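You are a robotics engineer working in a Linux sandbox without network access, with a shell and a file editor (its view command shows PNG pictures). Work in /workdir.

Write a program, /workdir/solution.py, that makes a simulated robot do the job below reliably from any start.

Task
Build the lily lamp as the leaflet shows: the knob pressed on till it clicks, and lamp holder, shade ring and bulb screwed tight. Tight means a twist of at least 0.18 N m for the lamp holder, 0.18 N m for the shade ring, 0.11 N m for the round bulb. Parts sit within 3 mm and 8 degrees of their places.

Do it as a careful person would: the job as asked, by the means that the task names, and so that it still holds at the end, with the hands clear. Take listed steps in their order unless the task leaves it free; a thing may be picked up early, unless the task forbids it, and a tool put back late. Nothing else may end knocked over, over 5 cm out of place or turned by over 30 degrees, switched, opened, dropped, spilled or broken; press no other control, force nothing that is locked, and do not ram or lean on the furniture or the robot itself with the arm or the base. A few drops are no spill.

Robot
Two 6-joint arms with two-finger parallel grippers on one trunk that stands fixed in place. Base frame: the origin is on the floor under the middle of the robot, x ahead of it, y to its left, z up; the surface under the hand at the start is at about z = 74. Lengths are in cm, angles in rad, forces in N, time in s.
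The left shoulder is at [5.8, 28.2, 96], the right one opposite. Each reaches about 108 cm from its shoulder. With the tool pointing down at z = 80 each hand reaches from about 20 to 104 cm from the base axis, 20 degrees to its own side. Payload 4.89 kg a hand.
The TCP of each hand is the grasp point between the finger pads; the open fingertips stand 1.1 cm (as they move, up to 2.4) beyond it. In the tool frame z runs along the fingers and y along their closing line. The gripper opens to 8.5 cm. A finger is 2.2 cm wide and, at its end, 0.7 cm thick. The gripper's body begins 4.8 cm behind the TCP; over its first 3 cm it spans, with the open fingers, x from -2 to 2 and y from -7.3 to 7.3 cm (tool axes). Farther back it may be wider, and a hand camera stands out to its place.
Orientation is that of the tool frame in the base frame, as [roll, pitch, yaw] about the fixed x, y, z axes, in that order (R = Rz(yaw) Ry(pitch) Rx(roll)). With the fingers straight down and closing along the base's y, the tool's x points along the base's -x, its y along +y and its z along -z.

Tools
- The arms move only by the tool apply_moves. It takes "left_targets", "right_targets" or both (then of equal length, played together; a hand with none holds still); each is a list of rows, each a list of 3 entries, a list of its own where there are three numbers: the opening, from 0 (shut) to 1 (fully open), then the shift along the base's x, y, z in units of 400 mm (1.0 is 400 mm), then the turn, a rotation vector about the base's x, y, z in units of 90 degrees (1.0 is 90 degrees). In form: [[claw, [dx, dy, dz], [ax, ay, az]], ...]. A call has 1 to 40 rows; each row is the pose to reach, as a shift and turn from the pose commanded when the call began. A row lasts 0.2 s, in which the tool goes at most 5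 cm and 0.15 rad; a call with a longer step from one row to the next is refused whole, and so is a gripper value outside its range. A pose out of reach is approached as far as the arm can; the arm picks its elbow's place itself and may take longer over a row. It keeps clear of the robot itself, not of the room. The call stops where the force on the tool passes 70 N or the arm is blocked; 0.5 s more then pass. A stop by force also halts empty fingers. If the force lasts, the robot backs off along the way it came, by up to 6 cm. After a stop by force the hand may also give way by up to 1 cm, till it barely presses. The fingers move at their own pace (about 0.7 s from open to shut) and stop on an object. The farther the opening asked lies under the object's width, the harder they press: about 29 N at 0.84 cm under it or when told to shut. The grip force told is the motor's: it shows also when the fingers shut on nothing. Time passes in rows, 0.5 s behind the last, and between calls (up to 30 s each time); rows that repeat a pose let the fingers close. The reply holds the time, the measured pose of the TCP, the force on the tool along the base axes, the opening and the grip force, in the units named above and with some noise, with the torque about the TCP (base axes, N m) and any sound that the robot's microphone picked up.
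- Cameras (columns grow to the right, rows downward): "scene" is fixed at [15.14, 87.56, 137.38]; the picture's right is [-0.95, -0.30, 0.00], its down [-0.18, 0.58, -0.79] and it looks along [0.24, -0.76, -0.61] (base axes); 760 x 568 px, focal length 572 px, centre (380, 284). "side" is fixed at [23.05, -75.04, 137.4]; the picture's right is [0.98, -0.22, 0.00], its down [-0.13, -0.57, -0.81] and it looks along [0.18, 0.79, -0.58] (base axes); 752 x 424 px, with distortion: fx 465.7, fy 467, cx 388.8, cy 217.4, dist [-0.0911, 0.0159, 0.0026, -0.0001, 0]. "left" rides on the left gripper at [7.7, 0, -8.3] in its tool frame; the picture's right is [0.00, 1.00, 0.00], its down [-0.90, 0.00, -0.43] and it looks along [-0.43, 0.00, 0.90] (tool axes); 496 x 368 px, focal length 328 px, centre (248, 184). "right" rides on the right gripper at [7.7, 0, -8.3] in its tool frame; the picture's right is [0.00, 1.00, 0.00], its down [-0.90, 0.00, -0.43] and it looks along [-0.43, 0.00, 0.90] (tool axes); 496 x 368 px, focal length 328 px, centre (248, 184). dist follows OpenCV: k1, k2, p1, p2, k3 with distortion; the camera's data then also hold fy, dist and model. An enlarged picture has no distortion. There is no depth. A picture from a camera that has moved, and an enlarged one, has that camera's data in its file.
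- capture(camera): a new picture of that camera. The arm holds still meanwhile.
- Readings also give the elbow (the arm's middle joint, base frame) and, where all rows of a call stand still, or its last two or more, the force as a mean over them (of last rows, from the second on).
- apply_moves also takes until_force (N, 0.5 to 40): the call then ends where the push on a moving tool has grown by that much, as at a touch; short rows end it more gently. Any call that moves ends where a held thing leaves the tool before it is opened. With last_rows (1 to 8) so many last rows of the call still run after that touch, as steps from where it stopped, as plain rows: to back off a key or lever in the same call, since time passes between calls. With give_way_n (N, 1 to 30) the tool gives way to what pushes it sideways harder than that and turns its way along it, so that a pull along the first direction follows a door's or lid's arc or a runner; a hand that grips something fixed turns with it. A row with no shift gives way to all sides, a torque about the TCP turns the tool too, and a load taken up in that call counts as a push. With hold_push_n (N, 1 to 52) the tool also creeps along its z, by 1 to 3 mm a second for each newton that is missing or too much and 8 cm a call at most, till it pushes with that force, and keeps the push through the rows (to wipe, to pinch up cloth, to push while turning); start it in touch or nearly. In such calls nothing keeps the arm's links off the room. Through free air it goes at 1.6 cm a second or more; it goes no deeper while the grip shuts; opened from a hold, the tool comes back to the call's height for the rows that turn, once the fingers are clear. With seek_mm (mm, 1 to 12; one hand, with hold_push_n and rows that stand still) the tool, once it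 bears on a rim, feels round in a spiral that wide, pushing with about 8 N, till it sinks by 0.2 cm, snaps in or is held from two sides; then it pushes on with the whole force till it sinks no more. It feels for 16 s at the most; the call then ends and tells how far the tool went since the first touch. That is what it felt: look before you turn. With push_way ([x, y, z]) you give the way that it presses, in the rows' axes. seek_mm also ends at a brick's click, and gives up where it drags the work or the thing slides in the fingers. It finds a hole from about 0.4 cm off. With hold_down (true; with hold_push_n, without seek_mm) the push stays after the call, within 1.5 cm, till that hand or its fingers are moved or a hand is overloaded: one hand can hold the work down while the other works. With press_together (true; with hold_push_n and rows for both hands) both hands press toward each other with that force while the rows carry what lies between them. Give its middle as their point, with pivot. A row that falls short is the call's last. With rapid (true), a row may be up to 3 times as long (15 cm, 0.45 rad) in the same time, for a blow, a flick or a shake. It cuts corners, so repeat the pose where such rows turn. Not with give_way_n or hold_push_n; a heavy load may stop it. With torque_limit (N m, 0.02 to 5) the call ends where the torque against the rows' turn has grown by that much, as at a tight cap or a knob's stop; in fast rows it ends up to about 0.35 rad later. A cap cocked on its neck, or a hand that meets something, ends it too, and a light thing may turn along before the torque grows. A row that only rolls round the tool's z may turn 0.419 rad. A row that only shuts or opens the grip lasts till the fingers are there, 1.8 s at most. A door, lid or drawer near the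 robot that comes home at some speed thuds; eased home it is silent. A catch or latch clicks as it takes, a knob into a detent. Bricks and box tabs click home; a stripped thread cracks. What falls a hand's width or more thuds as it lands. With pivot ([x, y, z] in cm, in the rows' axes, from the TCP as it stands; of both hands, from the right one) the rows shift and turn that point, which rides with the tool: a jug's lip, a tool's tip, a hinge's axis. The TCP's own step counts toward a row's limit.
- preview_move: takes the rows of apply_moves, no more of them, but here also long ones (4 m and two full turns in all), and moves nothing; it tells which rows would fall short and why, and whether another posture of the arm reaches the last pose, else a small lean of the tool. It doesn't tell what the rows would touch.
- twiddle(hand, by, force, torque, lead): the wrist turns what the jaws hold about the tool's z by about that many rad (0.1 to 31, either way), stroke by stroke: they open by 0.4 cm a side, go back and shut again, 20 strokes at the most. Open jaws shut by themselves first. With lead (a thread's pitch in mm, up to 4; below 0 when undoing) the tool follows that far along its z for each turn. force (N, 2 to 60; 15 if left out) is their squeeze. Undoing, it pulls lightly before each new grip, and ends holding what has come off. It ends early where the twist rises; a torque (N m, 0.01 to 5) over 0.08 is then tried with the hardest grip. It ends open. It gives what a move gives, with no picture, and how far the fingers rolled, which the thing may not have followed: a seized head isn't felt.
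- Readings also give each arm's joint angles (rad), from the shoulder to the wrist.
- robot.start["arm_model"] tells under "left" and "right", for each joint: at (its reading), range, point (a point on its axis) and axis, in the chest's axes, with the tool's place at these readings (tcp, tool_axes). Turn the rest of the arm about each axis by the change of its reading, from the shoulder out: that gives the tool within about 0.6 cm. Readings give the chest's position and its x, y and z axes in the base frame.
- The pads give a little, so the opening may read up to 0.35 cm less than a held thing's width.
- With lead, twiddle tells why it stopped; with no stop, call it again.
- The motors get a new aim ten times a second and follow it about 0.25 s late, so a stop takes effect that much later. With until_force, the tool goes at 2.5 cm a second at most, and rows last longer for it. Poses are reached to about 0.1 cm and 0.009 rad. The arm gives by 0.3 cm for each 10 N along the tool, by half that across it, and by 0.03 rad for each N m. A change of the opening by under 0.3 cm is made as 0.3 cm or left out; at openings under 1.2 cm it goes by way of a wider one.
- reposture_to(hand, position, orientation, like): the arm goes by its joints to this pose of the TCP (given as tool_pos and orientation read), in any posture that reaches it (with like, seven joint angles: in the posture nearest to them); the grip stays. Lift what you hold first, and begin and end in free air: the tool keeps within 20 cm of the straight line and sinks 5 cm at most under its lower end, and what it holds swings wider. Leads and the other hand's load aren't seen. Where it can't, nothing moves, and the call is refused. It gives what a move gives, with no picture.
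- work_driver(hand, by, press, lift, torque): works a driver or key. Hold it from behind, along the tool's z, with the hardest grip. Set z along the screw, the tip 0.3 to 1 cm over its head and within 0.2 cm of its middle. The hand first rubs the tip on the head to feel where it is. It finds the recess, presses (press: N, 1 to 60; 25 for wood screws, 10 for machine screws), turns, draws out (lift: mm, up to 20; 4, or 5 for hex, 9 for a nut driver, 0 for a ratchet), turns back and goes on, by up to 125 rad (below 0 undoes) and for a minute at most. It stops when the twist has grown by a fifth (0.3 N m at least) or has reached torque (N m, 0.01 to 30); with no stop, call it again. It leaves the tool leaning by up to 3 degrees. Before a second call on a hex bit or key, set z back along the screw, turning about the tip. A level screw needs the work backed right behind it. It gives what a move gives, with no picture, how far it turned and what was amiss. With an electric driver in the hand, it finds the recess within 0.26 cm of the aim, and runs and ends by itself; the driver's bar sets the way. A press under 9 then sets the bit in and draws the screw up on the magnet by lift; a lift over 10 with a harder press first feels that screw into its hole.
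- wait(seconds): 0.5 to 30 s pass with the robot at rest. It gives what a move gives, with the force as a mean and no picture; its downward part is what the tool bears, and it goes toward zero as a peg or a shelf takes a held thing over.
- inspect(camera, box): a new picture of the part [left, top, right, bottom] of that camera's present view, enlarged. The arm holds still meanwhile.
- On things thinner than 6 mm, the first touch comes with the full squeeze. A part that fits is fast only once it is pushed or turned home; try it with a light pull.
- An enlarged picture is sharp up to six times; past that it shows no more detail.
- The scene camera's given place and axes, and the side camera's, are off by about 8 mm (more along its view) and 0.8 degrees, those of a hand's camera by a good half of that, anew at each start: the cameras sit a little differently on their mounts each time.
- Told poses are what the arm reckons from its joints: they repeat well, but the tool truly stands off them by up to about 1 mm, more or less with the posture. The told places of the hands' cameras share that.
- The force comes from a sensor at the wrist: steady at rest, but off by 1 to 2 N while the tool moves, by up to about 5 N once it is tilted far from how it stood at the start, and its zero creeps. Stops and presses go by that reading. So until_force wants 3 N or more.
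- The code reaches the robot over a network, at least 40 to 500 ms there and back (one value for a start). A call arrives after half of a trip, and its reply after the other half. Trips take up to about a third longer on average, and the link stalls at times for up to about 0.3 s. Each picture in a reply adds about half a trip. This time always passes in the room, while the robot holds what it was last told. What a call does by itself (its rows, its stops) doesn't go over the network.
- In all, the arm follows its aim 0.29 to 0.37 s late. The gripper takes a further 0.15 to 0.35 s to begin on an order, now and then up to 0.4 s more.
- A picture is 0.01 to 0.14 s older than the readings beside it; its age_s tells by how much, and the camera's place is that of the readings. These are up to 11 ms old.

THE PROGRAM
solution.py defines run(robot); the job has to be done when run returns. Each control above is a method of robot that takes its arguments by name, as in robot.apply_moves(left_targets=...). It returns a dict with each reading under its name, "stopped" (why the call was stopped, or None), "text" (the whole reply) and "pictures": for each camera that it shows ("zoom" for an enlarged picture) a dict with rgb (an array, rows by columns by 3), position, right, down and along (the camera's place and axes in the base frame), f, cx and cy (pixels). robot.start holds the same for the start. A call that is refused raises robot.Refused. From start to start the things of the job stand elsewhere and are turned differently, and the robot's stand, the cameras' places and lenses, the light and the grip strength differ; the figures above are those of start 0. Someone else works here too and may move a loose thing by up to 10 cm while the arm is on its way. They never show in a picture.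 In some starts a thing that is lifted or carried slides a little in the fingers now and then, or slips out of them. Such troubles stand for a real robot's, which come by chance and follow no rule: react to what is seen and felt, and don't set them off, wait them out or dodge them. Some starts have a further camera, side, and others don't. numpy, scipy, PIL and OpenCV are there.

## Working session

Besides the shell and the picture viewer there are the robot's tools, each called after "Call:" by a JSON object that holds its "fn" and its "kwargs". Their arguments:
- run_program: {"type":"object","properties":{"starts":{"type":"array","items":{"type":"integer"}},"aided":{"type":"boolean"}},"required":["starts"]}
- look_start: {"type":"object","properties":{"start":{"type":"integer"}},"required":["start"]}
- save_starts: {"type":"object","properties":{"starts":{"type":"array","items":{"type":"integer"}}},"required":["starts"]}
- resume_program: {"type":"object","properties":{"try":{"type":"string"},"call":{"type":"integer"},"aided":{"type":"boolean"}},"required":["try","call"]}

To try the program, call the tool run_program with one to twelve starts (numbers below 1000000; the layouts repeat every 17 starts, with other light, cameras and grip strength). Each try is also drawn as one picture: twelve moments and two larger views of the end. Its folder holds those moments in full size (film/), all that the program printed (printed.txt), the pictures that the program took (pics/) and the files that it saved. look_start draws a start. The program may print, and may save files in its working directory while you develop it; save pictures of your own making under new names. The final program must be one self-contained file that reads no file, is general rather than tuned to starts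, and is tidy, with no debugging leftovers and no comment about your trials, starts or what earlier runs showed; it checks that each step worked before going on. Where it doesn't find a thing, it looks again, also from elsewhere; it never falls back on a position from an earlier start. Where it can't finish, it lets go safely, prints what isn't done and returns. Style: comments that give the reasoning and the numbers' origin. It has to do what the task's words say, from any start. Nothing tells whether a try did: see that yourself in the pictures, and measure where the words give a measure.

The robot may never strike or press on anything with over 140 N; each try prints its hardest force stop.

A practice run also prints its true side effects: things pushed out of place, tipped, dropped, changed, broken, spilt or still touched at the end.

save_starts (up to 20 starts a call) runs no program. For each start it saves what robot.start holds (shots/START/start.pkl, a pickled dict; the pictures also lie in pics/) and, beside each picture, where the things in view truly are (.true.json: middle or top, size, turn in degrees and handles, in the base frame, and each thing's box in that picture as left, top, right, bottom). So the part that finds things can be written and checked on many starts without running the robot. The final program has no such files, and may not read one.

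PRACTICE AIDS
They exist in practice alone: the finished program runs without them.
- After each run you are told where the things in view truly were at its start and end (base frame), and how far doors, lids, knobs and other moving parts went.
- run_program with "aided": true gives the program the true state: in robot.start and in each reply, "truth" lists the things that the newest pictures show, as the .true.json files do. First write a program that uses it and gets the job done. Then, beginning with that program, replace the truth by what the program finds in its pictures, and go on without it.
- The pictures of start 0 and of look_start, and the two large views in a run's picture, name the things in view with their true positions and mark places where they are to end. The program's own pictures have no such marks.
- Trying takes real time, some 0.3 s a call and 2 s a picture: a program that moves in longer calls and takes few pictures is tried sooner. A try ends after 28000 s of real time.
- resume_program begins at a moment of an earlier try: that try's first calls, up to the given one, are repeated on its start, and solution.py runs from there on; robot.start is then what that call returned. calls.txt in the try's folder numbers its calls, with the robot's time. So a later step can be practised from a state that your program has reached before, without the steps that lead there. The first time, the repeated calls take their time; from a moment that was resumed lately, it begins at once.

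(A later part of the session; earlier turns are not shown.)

View /workdir/v/a.png

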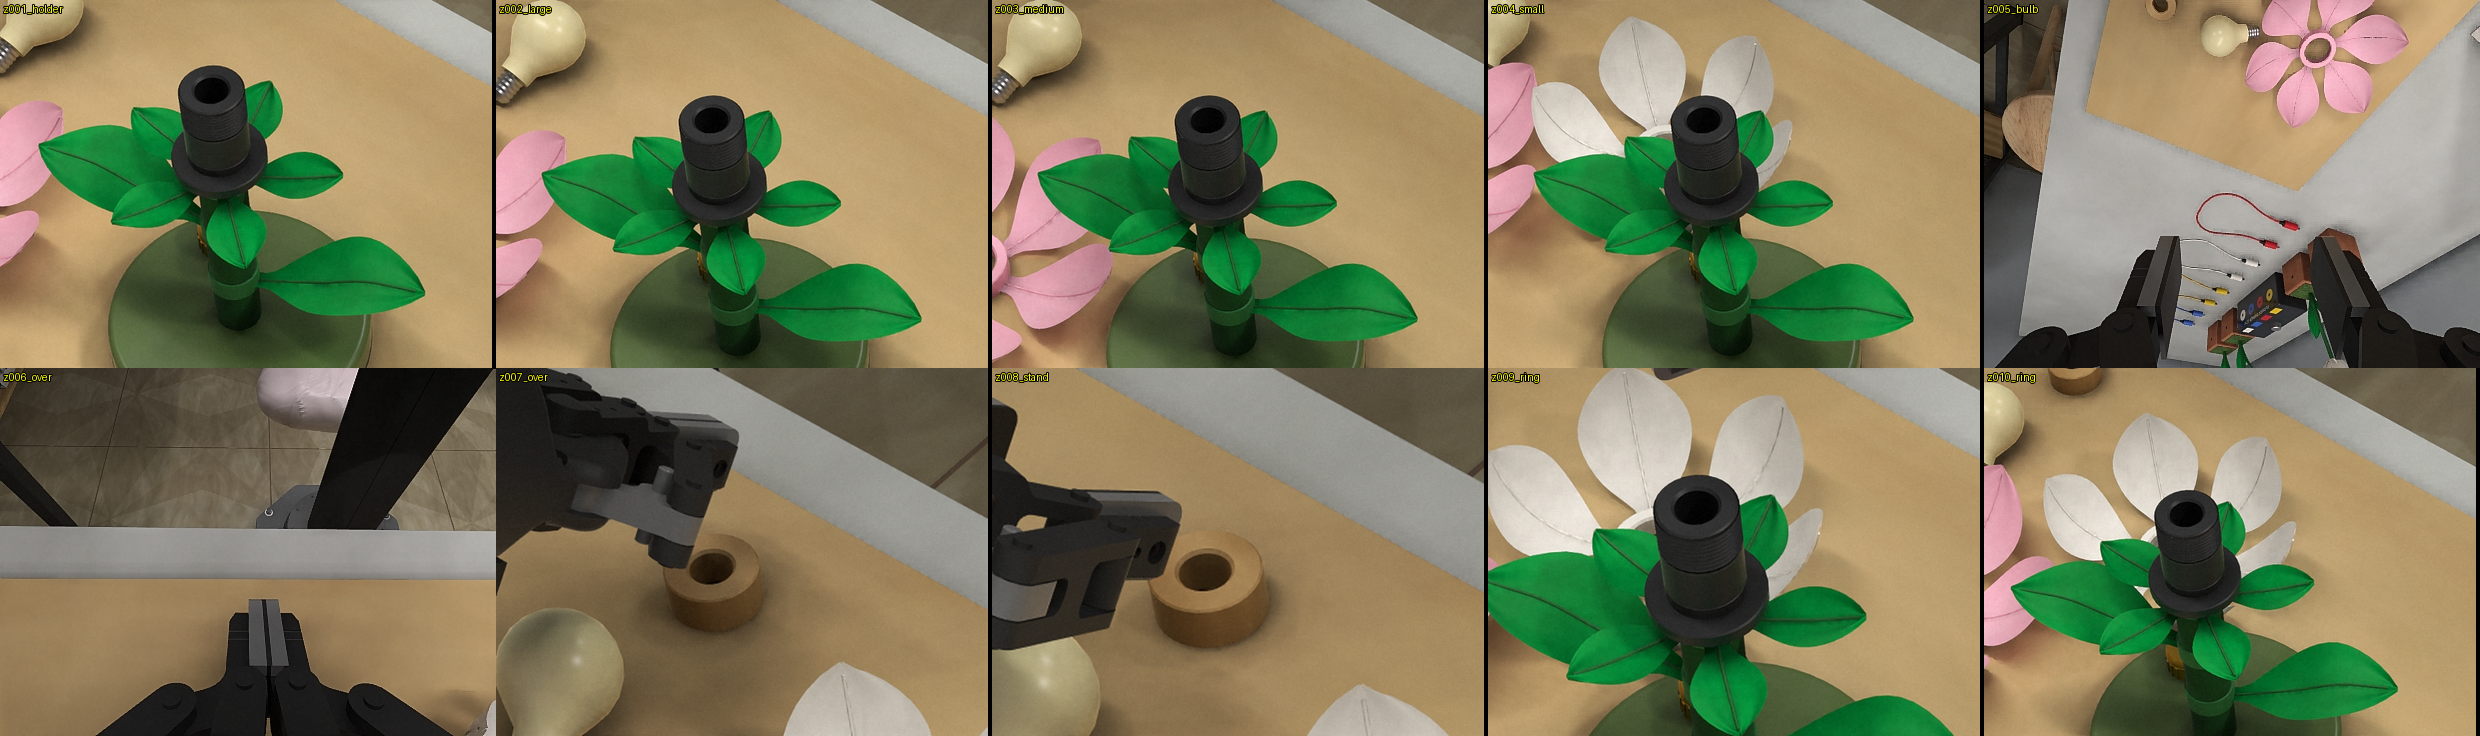

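```bash
cd /workdir && ls -la . dev runs v | head -120 && cat dev/base0.py dev/kin0.py dev/e4h.py
```

```text
.:
total 48
drwxr-xr-x  8 agent agent 4096 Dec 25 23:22 .
drwxr-xr-x 22 root  root  4096 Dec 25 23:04 ..
drwxr-xr-x  2 agent agent 4096 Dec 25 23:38 dev
drwxr-xr-x  2 agent agent 4096 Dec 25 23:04 pics
drwxr-xr-x 13 agent agent 4096 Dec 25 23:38 runs
drwxr-xr-x 19 agent agent 4096 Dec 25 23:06 shots
-rw-r--r--  1 agent agent 9208 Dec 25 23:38 solution.py
drwxr-xr-x  3 agent agent 4096 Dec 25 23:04 start0
drwxr-xr-x  2 agent agent 4096 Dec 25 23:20 v

dev:
total 60
drwxr-xr-x 2 agent agent 4096 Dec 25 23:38 .
drwxr-xr-x 8 agent agent 4096 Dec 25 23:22 ..
-rw-r--r-- 1 agent agent 4347 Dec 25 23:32 base0.py
-rw-r--r-- 1 agent agent 1338 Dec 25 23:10 e1.py
-rw-r--r-- 1 agent agent 1450 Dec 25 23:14 e2.py
-rw-r--r-- 1 agent agent 2236 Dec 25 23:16 e3.py
-rw-r--r-- 1 agent agent 2497 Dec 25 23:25 e4.py
-rw-r--r-- 1 agent agent 2184 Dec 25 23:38 e4h.py
-rw-r--r-- 1 agent agent  874 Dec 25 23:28 e5.py
-rw-r--r-- 1 agent agent  648 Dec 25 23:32 e6.py
-rw-r--r-- 1 agent agent 1773 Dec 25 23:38 e7.py
-rw-r--r-- 1 agent agent  904 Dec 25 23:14 kin0.py
-rw-r--r-- 1 agent agent 1433 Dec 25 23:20 leaflet.py
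-rw-r--r-- 1 agent agent  595 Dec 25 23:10 mont.py

runs:
total 52
drwxr-xr-x 13 agent agent 4096 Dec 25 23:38 .
drwxr-xr-x  8 agent agent 4096 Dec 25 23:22 ..
drwxr-xr-x  4 agent agent 4096 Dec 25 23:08 002_start13
drwxr-xr-x  3 agent agent 4096 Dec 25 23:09 003_start11
drwxr-xr-x  4 agent agent 4096 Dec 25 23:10 004_start13
drwxr-xr-x  4 agent agent 4096 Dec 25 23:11 005_start13
drwxr-xr-x  4 agent agent 4096 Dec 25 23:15 006_start13
drwxr-xr-x  4 agent agent 4096 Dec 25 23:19 007_start9
drwxr-xr-x  4 agent agent 4096 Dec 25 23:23 008_start9
drwxr-xr-x  4 agent agent 4096 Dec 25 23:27 009_start9
drwxr-xr-x  4 agent agent 4096 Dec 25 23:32 010_start9
drwxr-xr-x  4 agent agent 4096 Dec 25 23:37 011_start9
drwxr-xr-x  4 agent agent 4096 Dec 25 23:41 012_start9

v:
total 34848
drwxr-xr-x 2 agent agent     4096 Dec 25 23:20 .
drwxr-xr-x 8 agent agent     4096 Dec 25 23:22 ..
-rw-r--r-- 1 agent agent  2417935 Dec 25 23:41 a.png
-rw-r--r-- 1 agent agent  3396229 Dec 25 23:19 b.png
-rw-r--r-- 1 agent agent  2260169 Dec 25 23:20 l0.png
-rw-r--r-- 1 agent agent  5502176 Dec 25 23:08 leaf.png
-rw-r--r-- 1 agent agent 11162149 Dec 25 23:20 leaflet_rect.png
-rw-r--r-- 1 agent agent  3837276 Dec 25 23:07 scenes0.png
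-rw-r--r-- 1 agent agent  3846691 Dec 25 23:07 scenes1.png
-rw-r--r-- 1 agent agent  3233422 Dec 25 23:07 scenes2.png
import numpy as np, pickle, cv2
from scipy.spatial.transform import Rotation as Ro
np.set_printoptions(precision=3, suppress=True, linewidth=200)
DOWN = np.diag([-1.0, 1.0, -1.0])
def rot(v): return Ro.from_rotvec(np.asarray(v, float)).as_matrix()
def rz(deg): return rot([0, 0, np.radians(deg)])
def rvec(R): return Ro.from_matrix(R).as_rotvec()
def down(yaw=0, tilt=0): return rz(yaw) @ rot([0, -np.radians(tilt), 0]) @ DOWN
CAMP = np.array([7.7, 0, -8.3]); CAMA = np.array([-0.43, 0, 0.903])
class Rob:
    def __init__(s, robot):
        s.r = robot; s.last = robot.start if 'left_tool_pos' in robot.start else robot.wait(seconds=0.5); s.cams={}; s.claw = {'left': min(1,s.last['left_finger_gap']/8.5), 'right': min(1,s.last['right_finger_gap']/8.5)}; s.shots = []
        for h in s.claw:
            if s.last[h+'_grasp_force']>5: s.claw[h]=0
    def pose(s, h):
        return np.array(s.last[h + '_tool_pos']), Ro.from_euler('xyz', s.last[h + '_orientation']).as_matrix()
    def call(s, name, **k):
        r = getattr(s.r, name)(**k)
        if 'left_tool_pos' in r: s.last = r
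        return r
    def go(s, h, p=None, R=None, claw=None, step=4.5, rstep=0.145, hold=0, **k):
        p0, R0 = s.pose(h)
        p = p0 if p is None else np.array(p, float); R = R0 if R is None else R
        if claw is not None: s.claw[h] = claw
        d = p - p0
        ax=np.cross(R0[:,2],R[:,2]); sw=ax/max(1e-9,np.linalg.norm(ax))*np.arctan2(np.linalg.norm(ax),R0[:,2]@R[:,2])
        tw=rvec((rot(sw)@R0).T@R)[2]
        q0=s.last[h+'_joint angles'][6]; best=None
        for t in sorted((tw,tw+2*np.pi,tw-2*np.pi),key=abs):
            qs=[ik(h,p0+d*u,rot(sw*u)@R0@rot([0,0,t*u])) for u in np.linspace(0,1,20)]
            if any(q is None for q in qs): best=t; break
            if np.abs(np.unwrap([q0]+[q[6] for q in qs])).max()<3.03: best=t; break
        if best is None: print('NO WAY',p); best=tw
        n = max(1, int(np.ceil(max(np.linalg.norm(d) / step, np.hypot(np.linalg.norm(sw),best) / rstep))))
        n=min(n,40-hold)
        rows = [[float(s.claw[h]), (d * i / n / 40).tolist(), (rvec(rot(sw*i/n)@R0@rot([0,0,best*i/n])@R0.T) / (np.pi / 2)).tolist()] for i in range(1, n + 1)]
        rows += [rows[-1]] * hold
        r = s.call('apply_moves', **{h + '_targets': rows}, **k)
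        if r['stopped'] and 'as much as was asked' not in r['stopped']: print('STOP', r['stopped'])
        return r
    def rel(s, h, d, **k): return s.go(h, s.pose(h)[0] + np.array(d), **k)
    def show(s, h, tag=''):
        r = s.last
        print(tag, 't', r['t'], 'p', r[h+'_tool_pos'], 'o', r[h+'_orientation'], 'F', r[h+'_contact_force'], 'M', r[h+'_moment'], 'gap', r[h+'_finger_gap'], r[h+'_grasp_force'], 'stop', (r['stopped'] or '')[11:50],
              {k: v for k, v in r.items() if not k.startswith(('left_', 'right_', 'chest', 'left j', 'right j','stopped in','stops so')) and k not in ('t','text','stopped','truth','pictures','arm_model')})
    def snap(s, h, tag, at=None, half=None):
        if at is None:
            r = s.call('capture', camera=h); pic = r['pictures'][h]
        else:
            if h in ('left','right'):
                p, R = s.pose(h)
                q = R.T @ (np.array(at) - p) - CAMP
                z = q @ CAMA; u = 248 + 328 * q[1] / z; v = 184 + 328 * (q @ np.array([-0.903, 0, -0.43])) / z; f=328; W,H=496,368
            else:
                c = s.cams.get(h) or s.cams.setdefault(h,s.r.capture(camera=h)['pictures'][h]); q=np.array(at)-c['position']; z=q@c['along']; f=c['f']; u=c['cx']+f*(q@c['right'])/z; v=c['cy']+f*(q@c['down'])/z; H,W=c['rgb'].shape[:2]
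            a = f * half / z; b = a*W/H
            box = [int(max(0, u - b)), int(max(0, v - a)), int(min(W, u + b)), int(min(H, v + a))]
            r = s.call('inspect', camera=h, box=box); pic = r['pictures']['zoom']
        s.shots.append(dict(tag=tag, hand=h, pic=pic, pose=s.pose(h) if h in ('left','right') else None, truth=r.get('truth')))
        cv2.imwrite(f'z{len(s.shots):03d}_{tag}.png', pic['rgb'][..., ::-1])
        return pic
    def dump(s): pickle.dump(s.shots, open('shots.pkl', 'wb'))
    def aim(s, h, at, dist, yaw, tilt):
        R = down(yaw, tilt)
        a = rot([0, 0.15, 0]) @ CAMA
        a = CAMA + np.array([0.15,0,0.07]); a/=np.linalg.norm(a)
        s.go(h, np.array(at) - R @ (CAMP + a * dist), R)
def ik(h, p, R, flip=False):
    m = np.diag([1., -1 if h == 'left' else 1, 1])
    z = m @ R[:, 2]; x = m @ R[:, 0]
    W = m @ np.array(p, float) - 24.2 * z - np.array([6, -42, 96.])
    rho = np.hypot(W[0], W[1])
    if rho < 13.5: return None
    q1 = np.arctan2(W[1], W[0]) - np.arcsin(13.4 / rho)
    er = np.array([np.cos(q1), np.sin(q1), 0]); el = np.array([-er[1], er[0], 0])
    q6 = np.arccos(np.clip(z @ el, -1, 1)) * (-1 if flip else 1)
    n = np.cross(z, el) / np.sin(q6)
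    a, b = (W - 10 * n) @ er, (W - 10 * n)[2]
    c = (a * a + b * b - 42.5**2 - 39.2**2) / (2 * 42.5 * 39.2)
    if abs(c) > 1: return None
    q4 = np.arccos(c); q2 = np.arctan2(a, b) - np.arctan2(39.2 * np.sin(q4), 42.5 + 39.2 * c)
    q5 = (q2 + q4 + np.pi / 2 - np.arctan2(n @ er, n[2]) + 1.3) % (2 * np.pi) - 1.3
    q7 = np.arctan2(np.cross(-n, x) @ z, -n @ x)
    return np.array([q1, q2, 0, q4, q5, q6, q7])
def tipof(g): return np.interp(g,[0,1.2,2.2,3.2,4.2,5.5,8.5],[2.39,2.43,2.41,2.33,2.21,2.0,1.1])
F=np.array([58.5,0.5]); L='left'; Rr='right'
def pick(b,h,xy,w,zt,yaw,z0=74.9):
    z=z0+zt+tipof(w)
    b.go(h,[*b.pose(h)[0][:2],100]); b.go(h,[*xy,100],down(yaw),claw=(w+0.8)/8.5,hold=2)
    b.go(h,[*xy,z+1.5],down(yaw)); b.go(h,[*xy,z],down(yaw),until_force=4)
    b.go(h,claw=0,hold=4); b.show(h,'grip'); off=b.pose(h)[0][2]-z0
    b.go(h,[*xy,100],down(yaw)); return off
def side(b,tag,z,half=8): b.snap('scene',tag,[*F,z],half)
def put(b,h,xy,ztop,zend,off,yaw,w,tag,force=6,zmin=85.5):
    b.go(h,[*xy,max(100,ztop+off+2)],down(yaw)); b.go(h,[*xy,ztop+off+0.5],down(yaw),hold=2); b.go(h,[*xy,ztop+off+0.5],down(yaw),hold=1)
    b.go(h,[*xy,max(zmin,zend+off)],down(yaw),step=0.3,until_force=force); b.show(h,tag+' put'); print('   bottom at',b.pose(h)[0][2]-off)
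def free(b,h,w,tag,z):
    b.go(h,claw=(w+0.8)/8.5,hold=4); b.show(h,tag+' open'); b.rel(h,[0,0,12]); side(b,tag,z)
def tr(b,*names):
    r=b.r.capture(camera='scene')
    print('   ',[(t['name'][:9],t['centre'],t['yaw'],t['tilt']) for t in r['truth'] if any(n in t['name'] for n in names) and 'lily' not in t['name']])
def roll(b,h,by,claw,step=0.41,pre=0,**k):
    n=int(np.ceil(abs(by)/step)); z=b.pose(h)[1][:,2]; b.claw[h]=claw
    rows=[[claw,[0,0,0],[0,0,0]]]*pre+[[claw,[0,0,0],(z*by*i/n/(np.pi/2)).tolist()] for i in range(1,n+1)]
    return b.call('apply_moves',**{h+'_targets':rows},**k)
def room(b,h):
    q=b.last[h+'_joint angles'][6]*(1 if h=='right' else -1)
    return 2.9-q,-2.9-q
def screw(b,h,w,name,goal,step=0.25,strokes=8,push=4):
    for i in range(strokes):
        if i:
            b.go(h,claw=(w+0.8)/8.5); roll(b,h,room(b,h)[1],(w+0.8)/8.5); b.go(h,claw=0)
        m0=b.last[h+'_moment'][2]
        r=roll(b,h,room(b,h)[0],0,step=step,hold_push_n=push,torque_limit=0.06); b.show(h,'turn')
        tr(b,name)
        if r['stopped']: break
    o=[]
    for k in range(25):
        roll(b,h,0.04,0); o.append((b.last[h+'_joint angles'][6],b.last[h+'_moment'][2],b.last.get('heard','')))
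        if -b.last[h+'_moment'][2]>goal: break
    print(o); tr(b,'foot','leaf','calyx','whorl',name)
```

View /workdir/start0/pics/000_scene.png

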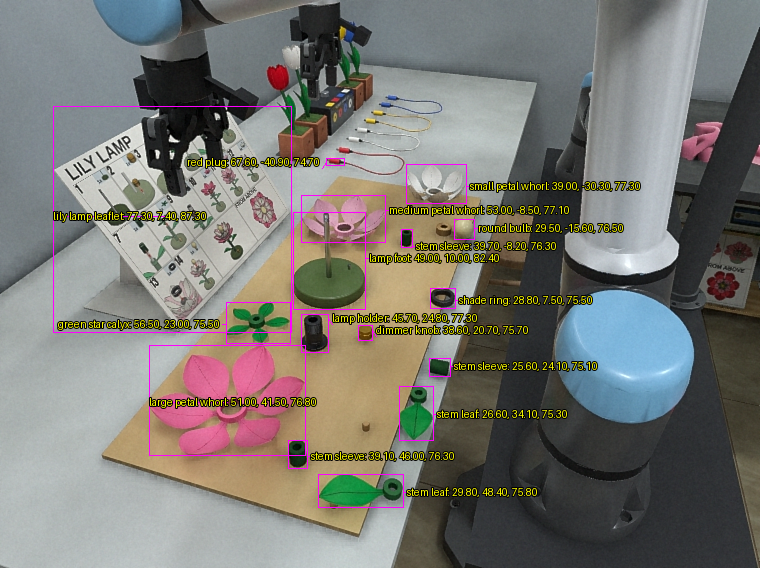

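```bash
cd /workdir && ls runs/005_start13 runs/005_start13/pics runs/007_start9 | head -150; cat shots/0/pics/000_scene.true.json | head -c 2500; ls shots/0/pics; cat dev/e2.py dev/e3.py
```

```text
runs/005_start13:
calls.txt
film
film.png
pics
printed.txt
solution.py
z001_calyx_top.png
z002_large_top.png
z003_leaf_top.png
z004_sleeve_top.png
z005_calyx_side.png
z006_large_side.png
z007_small_top.png
z008_medium_top.png
z009_foot_top.png
z010_shaft_top.png
z011_knob_top.png
z012_holder_top.png
z013_bulb_top.png
z014_stand_top.png
z015_ring_top.png
z016_small_side.png
z017_medium_side.png
z018_holder_side.png
z019_knob_side.png
z020_bulb_side.png
z021_stand_side.png

runs/005_start13/pics:
000_left.json
000_left.png
000_right.json
000_right.png
000_scene.json
000_scene.png
000_side.json
000_side.png
003_zoom.json
003_zoom.png
006_zoom.json
006_zoom.png
008_zoom.json
008_zoom.png
010_zoom.json
010_zoom.png
013_zoom.json
013_zoom.png
015_zoom.json
015_zoom.png
019_zoom.json
019_zoom.png
021_zoom.json
021_zoom.png
024_zoom.json
024_zoom.png
026_zoom.json
026_zoom.png
028_zoom.json
028_zoom.png
031_zoom.json
031_zoom.png
033_zoom.json
033_zoom.png
035_zoom.json
035_zoom.png
038_zoom.json
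038_zoom.png
042_zoom.json
042_zoom.png
044_zoom.json
044_zoom.png
046_zoom.json
046_zoom.png
049_zoom.json
049_zoom.png
051_zoom.json
051_zoom.png
053_zoom.json
053_zoom.png

runs/007_start9:
calls.txt
film
film.png
pics
printed.txt
shots.pkl
solution.py
z001_grip55_8.5.png
z002_grip55_2.2.png
z003_grip145_8.5.png
z004_grip145_2.2.png
z005_finger55.png
z006_finger145.png
z007_knob_hover.png
z008_knob_own.png
z009_knob_side.png
z010_knob_under.png
z011_sleeve_hover.png
z012_sleeve_own.png
z013_sleeve_side.png
z014_sleeve_under.png
z015_holder_hover.png
z016_holder_own.png
z017_holder_side.png
z018_holder_under.png
z019_ring_hover.png
z020_ring_own.png
z021_ring_side.png
z022_ring_under.png
z023_leaf_hover.png
z024_leaf_own.png
z025_leaf_side.png
z026_leaf_under.png
z027_calyx_hover.png
z028_calyx_own.png
z029_calyx_side.png
z030_calyx_under.png
z031_large_hover.png
z032_large_own.png
z033_large_side.png
z034_large_under.png
z035_medium_hover.png
z036_medium_own.png
z037_medium_side.png
z038_medium_under.png
{"time_s": 0.0, "things": [{"name": "lamp foot", "centre": [49.0, 10.0, 82.4], "size": [12.8, 12.8, 15.0], "yaw": -90.0, "tilt": 0, "foot_top_z": [74.9, 89.8], "box": [293, 212, 365, 309]}, {"name": "stem sleeve", "centre": [39.7, -8.2, 76.3], "size": [2.2, 2.2, 2.8], "yaw": 4.0, "tilt": 0, "foot_top_z": [74.9, 77.7], "box": [401, 229, 412, 247]}, {"name": "stem leaf", "centre": [29.8, 48.4, 75.8], "size": [10.5, 4.4, 2.6], "yaw": 34.0, "tilt": 5, "foot_top_z": [73.9, 77.6], "box": [318, 474, 403, 507]}, {"name": "stem sleeve", "centre": [25.6, 24.1, 75.1], "size": [2.2, 2.2, 2.8], "yaw": -88.0, "tilt": 90, "foot_top_z": [73.7, 76.4], "box": [429, 358, 450, 376]}, {"name": "stem leaf", "centre": [26.6, 34.1, 75.3], "size": [10.5, 4.4, 2.6], "yaw": 100.0, "tilt": 0, "foot_top_z":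 [74.0, 76.6], "box": [399, 386, 433, 440]}, {"name": "stem sleeve", "centre": [39.1, 46.0, 76.3], "size": [2.2, 2.2, 2.8], "yaw": 179.0, "tilt": 0, "foot_top_z": [74.9, 77.7], "box": [288, 440, 307, 468]}, {"name": "green star calyx", "centre": [56.5, 23.0, 75.5], "size": [9.8, 10.3, 1.2], "yaw": -90.0, "tilt": 0, "foot_top_z": [74.9, 76.1], "box": [226, 302, 290, 343]}, {"name": "large petal whorl", "centre": [51.0, 41.5, 76.8], "size": [20.5, 17.8, 3.8], "yaw": -90.0, "tilt": 0, "foot_top_z": [74.9, 78.7], "box": [149, 345, 305, 455]}, {"name": "medium petal whorl", "centre": [53.0, -8.5, 77.1], "size": [17.3, 15.3, 4.4], "yaw": -90.0, "tilt": 0, "foot_top_z": [74.9, 79.3], "box": [301, 195, 385, 242]}, {"name": "small petal whorl", "centre": [39.0, -30.3, 77.3], "size": [14.1, 13.1, 4.8], "yaw": -69.0, "tilt": 0, "foot_top_z": [74.9, 79.7], "box": [406, 164, 466, 203]}, {"name": "lamp holder", "centre": [45.7, 24.8, 77.3], "size": [4.2, 4.2, 4.9], "yaw": -119.0, "tilt": 0, "foot_top_z": [74.9, 79.8], "box": [301, 314, 328, 352]}, {"name": "shade ring", "centre": [28.8, 7.5, 75.5], "size": [4.2, 4.2, 1.2], "yaw": 46.0, "tilt": 0, "foot_top_z": [74.9, 76.1], "box": [430, 288, 455, 308]}, {"name": "round bulb", "centre": [29.5, -15.6, 76.5], "size": [4.1, 4.1, 6.6], "yaw": -137.0, "tilt": 71, "foot_top_z": [72.9, 80.1], "box": [454, 219, 474, 239]}, {"name": "dimmer knob", "centre": [38.6, 20.7, 75.7], "size": [2.2, 2.2, 1.6], "yaw": 52.0, "tilt": 0, "foot_top_z": [74.9, 76.5], "box": [358, 325, 372, 340]}, {"name": "lily lamp leaflet", "centre": [77.3, 7.4, 87.3], "size": [42.0, 19.3, 26.5], "yaw": -91.0, "tilt": 0, "foot_top_z": [74.0, 100.5], "box": [53, 106, 291, 332]}, {"name"000_left.json
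000_left.png
000_left.true.json
000_right.json
000_right.png
000_right.true.json
000_scene.json
000_scene.png
000_scene.true.json
000_side.json
000_side.png
000_side.true.json
def run(robot):
    b = Rob(robot)
    for h in ('left','right'):
        print(ik(h,*b.pose(h)), b.last[h+'_joint angles'])
    h='right'
    p,R=b.pose(h); P=p.copy()
    for d in [(-10,0,-5),(0,0,0),(0,0,0),(0.1,0,0),(0.05,0,0),(-0.05,0,0),(0,0.05,0),(0,-0.1,0),(0,0,-3),(0,0,0),(0,0,3),(0,-10,0),(0,0,0),(0,10,0),(0,0,0.05),(0,0,0.05)]:
        b.rel(h,d); P=P+d
        q,R2=b.pose(h); print(d,'err',q-P,rvec(R2@R.T),b.last['t'],b.last[h+'_contact_force'],b.last[h+'_moment'])
    for yaw,tilt in [(90,0),(-90,0),(0,30),(60,50),(0,-30)]:
        b.go(h,[42,-22,100],down(yaw,tilt)); print(ik(h,*b.pose(h)), b.last[h+'_joint angles'],b.pose(h)[0],b.last[h+'_contact_force'],b.last[h+'_moment'])
        pic=b.snap(h,'c'); p,R=b.pose(h); print('  cam',R.T@(pic['position']-p),R.T@pic['along'],R.T@pic['right'])
    b.go(h,[50,-22,100],down())
    def prev(h,p,R):
        p0,R0=b.pose(h)
        r=robot.preview_move(**{h+'_targets':[[1,((np.array(p)-p0)/40).tolist(),(rvec(R@R0.T)/(np.pi/2)).tolist()]]})
        print(p,ik(h,p,R),{k:v for k,v in r.items() if k not in('truth',)})
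    for p in ([30,45,77],[27,45,77],[24.5,45,77],[22,41.5,77],[21,25.5,77],[81.5,18,77],[74,5,100],[74,5,112],[44,5,112]):
        prev('left',p,down())
    prev('left',[22,41.5,77],down(0,-30))
    prev('left',[22,41.5,77],down(90,-30))
    prev('left',[22,41.5,77],down(-90,-30))
    prev('left',[22,41.5,77],down(-90,30))
    prev('right',[22,41.5,77],down(60))
def run(robot):
    b = Rob(robot); L='left'; Rr='right'
    # fingertip length against the opening
    b.go(L,[52,10.5,90],down(90))
    b.go(L,[52,10.5,90],down(0))
    for g in (8.5,):
        pass
    b.go(L,[53,14,90],down(90))
    for g in (0,1.2,2.2,3.2,4.2,5.5):
        b.go(L,[53,14,78.5],down(90),claw=g/8.5,hold=4)
        b.go(L,[53,14,76],down(90),step=0.1,until_force=3); b.show(L,f'touch {g}')
        b.rel(L,[0,0,1.5])
    b.go(L,[53,14,100],down(90))
    S=np.array([52,12,104.])
    def view(tag,half,at=None,elev=0,dist=24):
        at=S-[0,0,2.5] if at is None else at
        b.aim(Rr,at,dist,55,74+elev); b.snap(Rr,tag,at,half)
    b.go(Rr,[40,-22,105],down(55,30))
    for yaw in (55,145):
        for g in (8.5,2.2):
            b.go(L,S,down(yaw),claw=g/8.5,hold=4)
            view(f'grip{yaw}_{g}',13,S+[0,0,8],dist=38)
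    b.go(L,S,down(55),claw=2.2/8.5,hold=4); view('finger55',4.5,S+[0,0,1])
    b.go(L,S,down(145),claw=2.2/8.5,hold=4); view('finger145',4.5,S+[0,0,1])
    a=np.radians(24)
    parts=[('knob',[49.4,20.8],2.2,0.7,0,2),('sleeve',[46.2,-3.2],2.2,1.5,90,2.5),('holder',[45.6,3.2],2.6,3.2,90,3.5),('ring',[46.4,14.5],4.2,0.3,90,2.5),
           ('leaf',[42.3-4.05*np.cos(a),35.8-4.05*np.sin(a)],2.4,0.3,24,7),('calyx',[66.5,13.5],2.4,0.55,0,5),('large',[61,31.5],3.6,0.4,90,8),('medium',[63,-18.5],3.6,0.4,90,7)]
    for n,xy,w,zt,yaw,half in parts:
        if n in('sleeve','holder','medium'): b.go(Rr,[38,-35,105],down(0,0))
        tip=2.35 if w<3 else 2.2
        b.go(L,[*xy,96],down(yaw),claw=(w+1.0)/8.5,hold=2)
        b.snap(L,n+'_hover')
        b.go(L,[*xy,74.9+zt+tip+2],down(yaw))
        b.go(L,[*xy,74.9+zt+tip],down(yaw),until_force=5); b.show(L,n+' down')
        b.go(L,claw=0,hold=4); b.show(L,n+' grip')
        p,R=b.pose(L)
        b.go(L,[*xy,S[2]],down(yaw))
        b.go(L,S,down(55 if n!='leaf' else 145)); b.show(L,n+' up')
        b.snap(L,n+'_own',S-[0,0,2],min(half,4))
        view(n+'_side',half); view(n+'_under',min(half,3),elev=25)
        if n in('sleeve','holder','medium'): b.go(Rr,[38,-35,105],down(0,0))
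        b.go(L,[*xy,S[2]],down(yaw)); b.go(L,p+[0,0,1],R); b.go(L,p,R,until_force=5); b.go(L,claw=(w+1)/8.5,hold=4); b.rel(L,[0,0,20])
    b.dump()
```

View /workdir/v/l0.png

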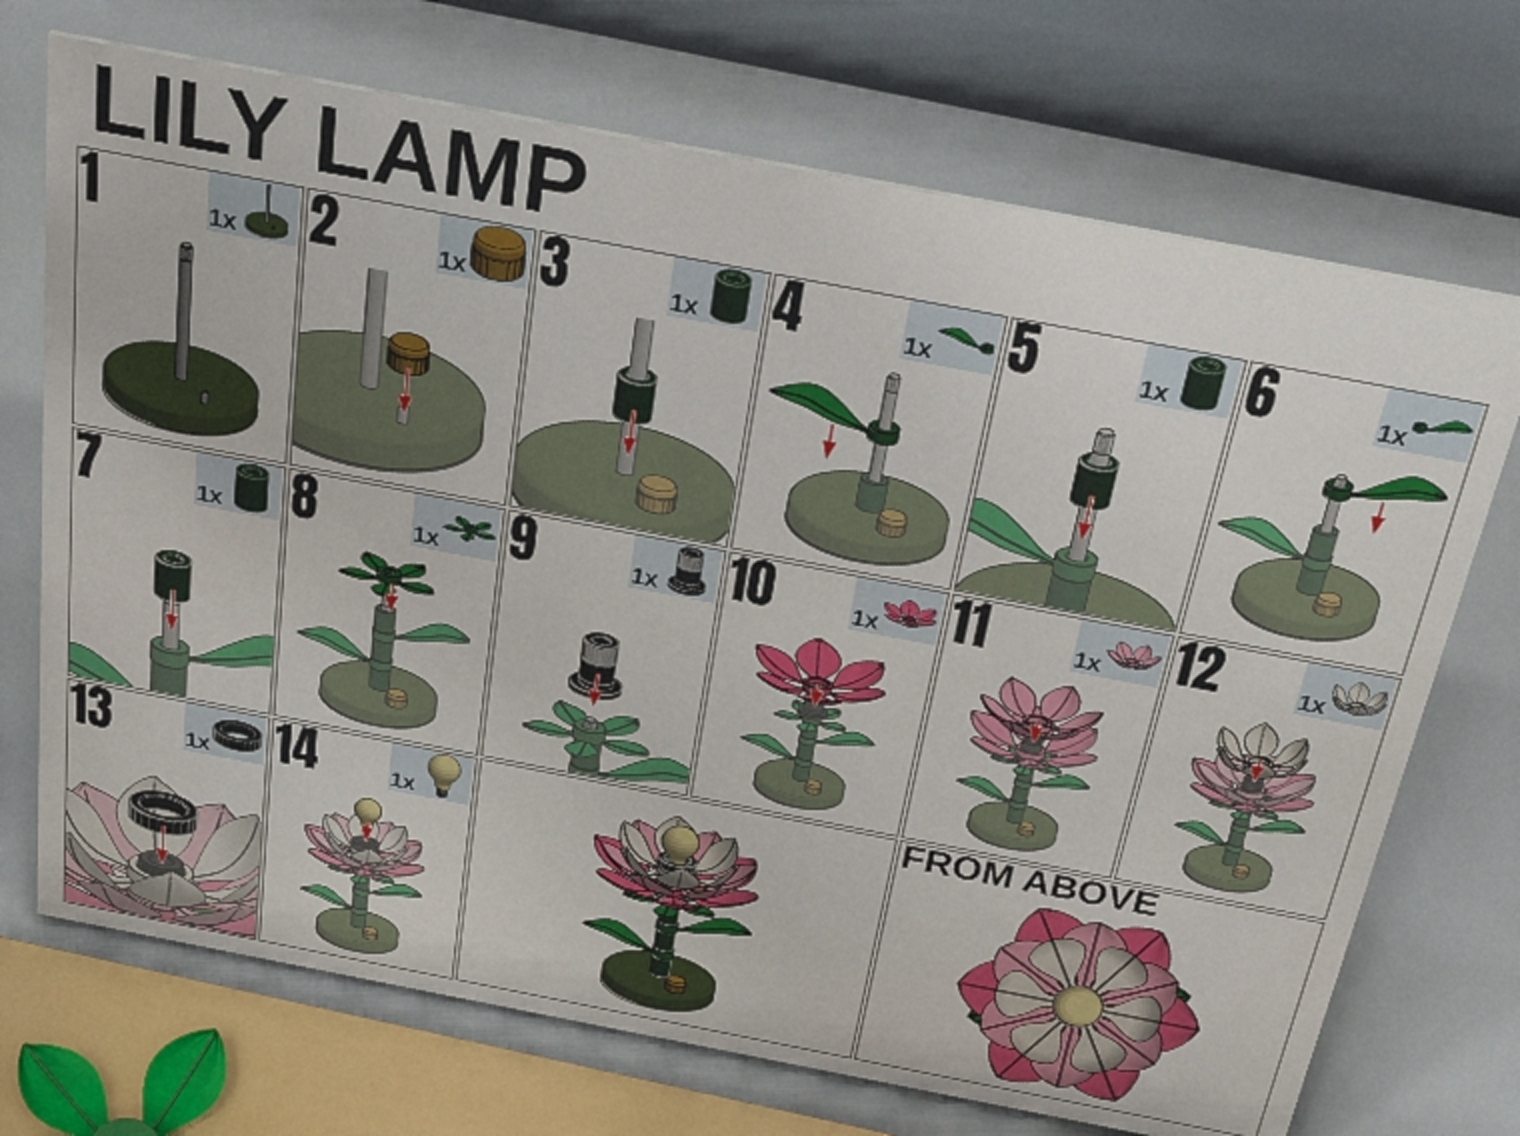

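```bash
cd /workdir && cat dev/mont.py && W=496 python3 dev/mont.py v/a.png 4 runs/005_start13/z0*.png && W=496 python3 dev/mont.py v/b.png 4 runs/007_start9/z0*.png && python3 -c "
from PIL import Image
for f in 'ab': print(Image.open(f'v/{f}.png').size)"
```

```text
import sys,glob
from PIL import Image, ImageDraw
out=sys.argv[1]; cols=int(sys.argv[2]); fs=sys.argv[3:]
ims=[Image.open(f).convert('RGB') for f in fs]
w,h=496,368
import os
if os.environ.get('W'): w=int(os.environ['W']); h=int(w*368/496)
W=Image.new('RGB',(w*cols,h*((len(ims)+cols-1)//cols)))
for i,(im,f) in enumerate(zip(ims,fs)):
    s=min(w/im.width,h/im.height); im=im.resize((int(im.width*s),int(im.height*s)),Image.LANCZOS)
    ImageDraw.Draw(im).text((3,3),f.split('/')[-1][:-4],fill=(255,255,0),stroke_width=1,stroke_fill=(0,0,0))
    W.paste(im,((i%cols)*w,(i//cols)*h))
W.save(out)
(1984, 2208)
(1984, 3680)
```

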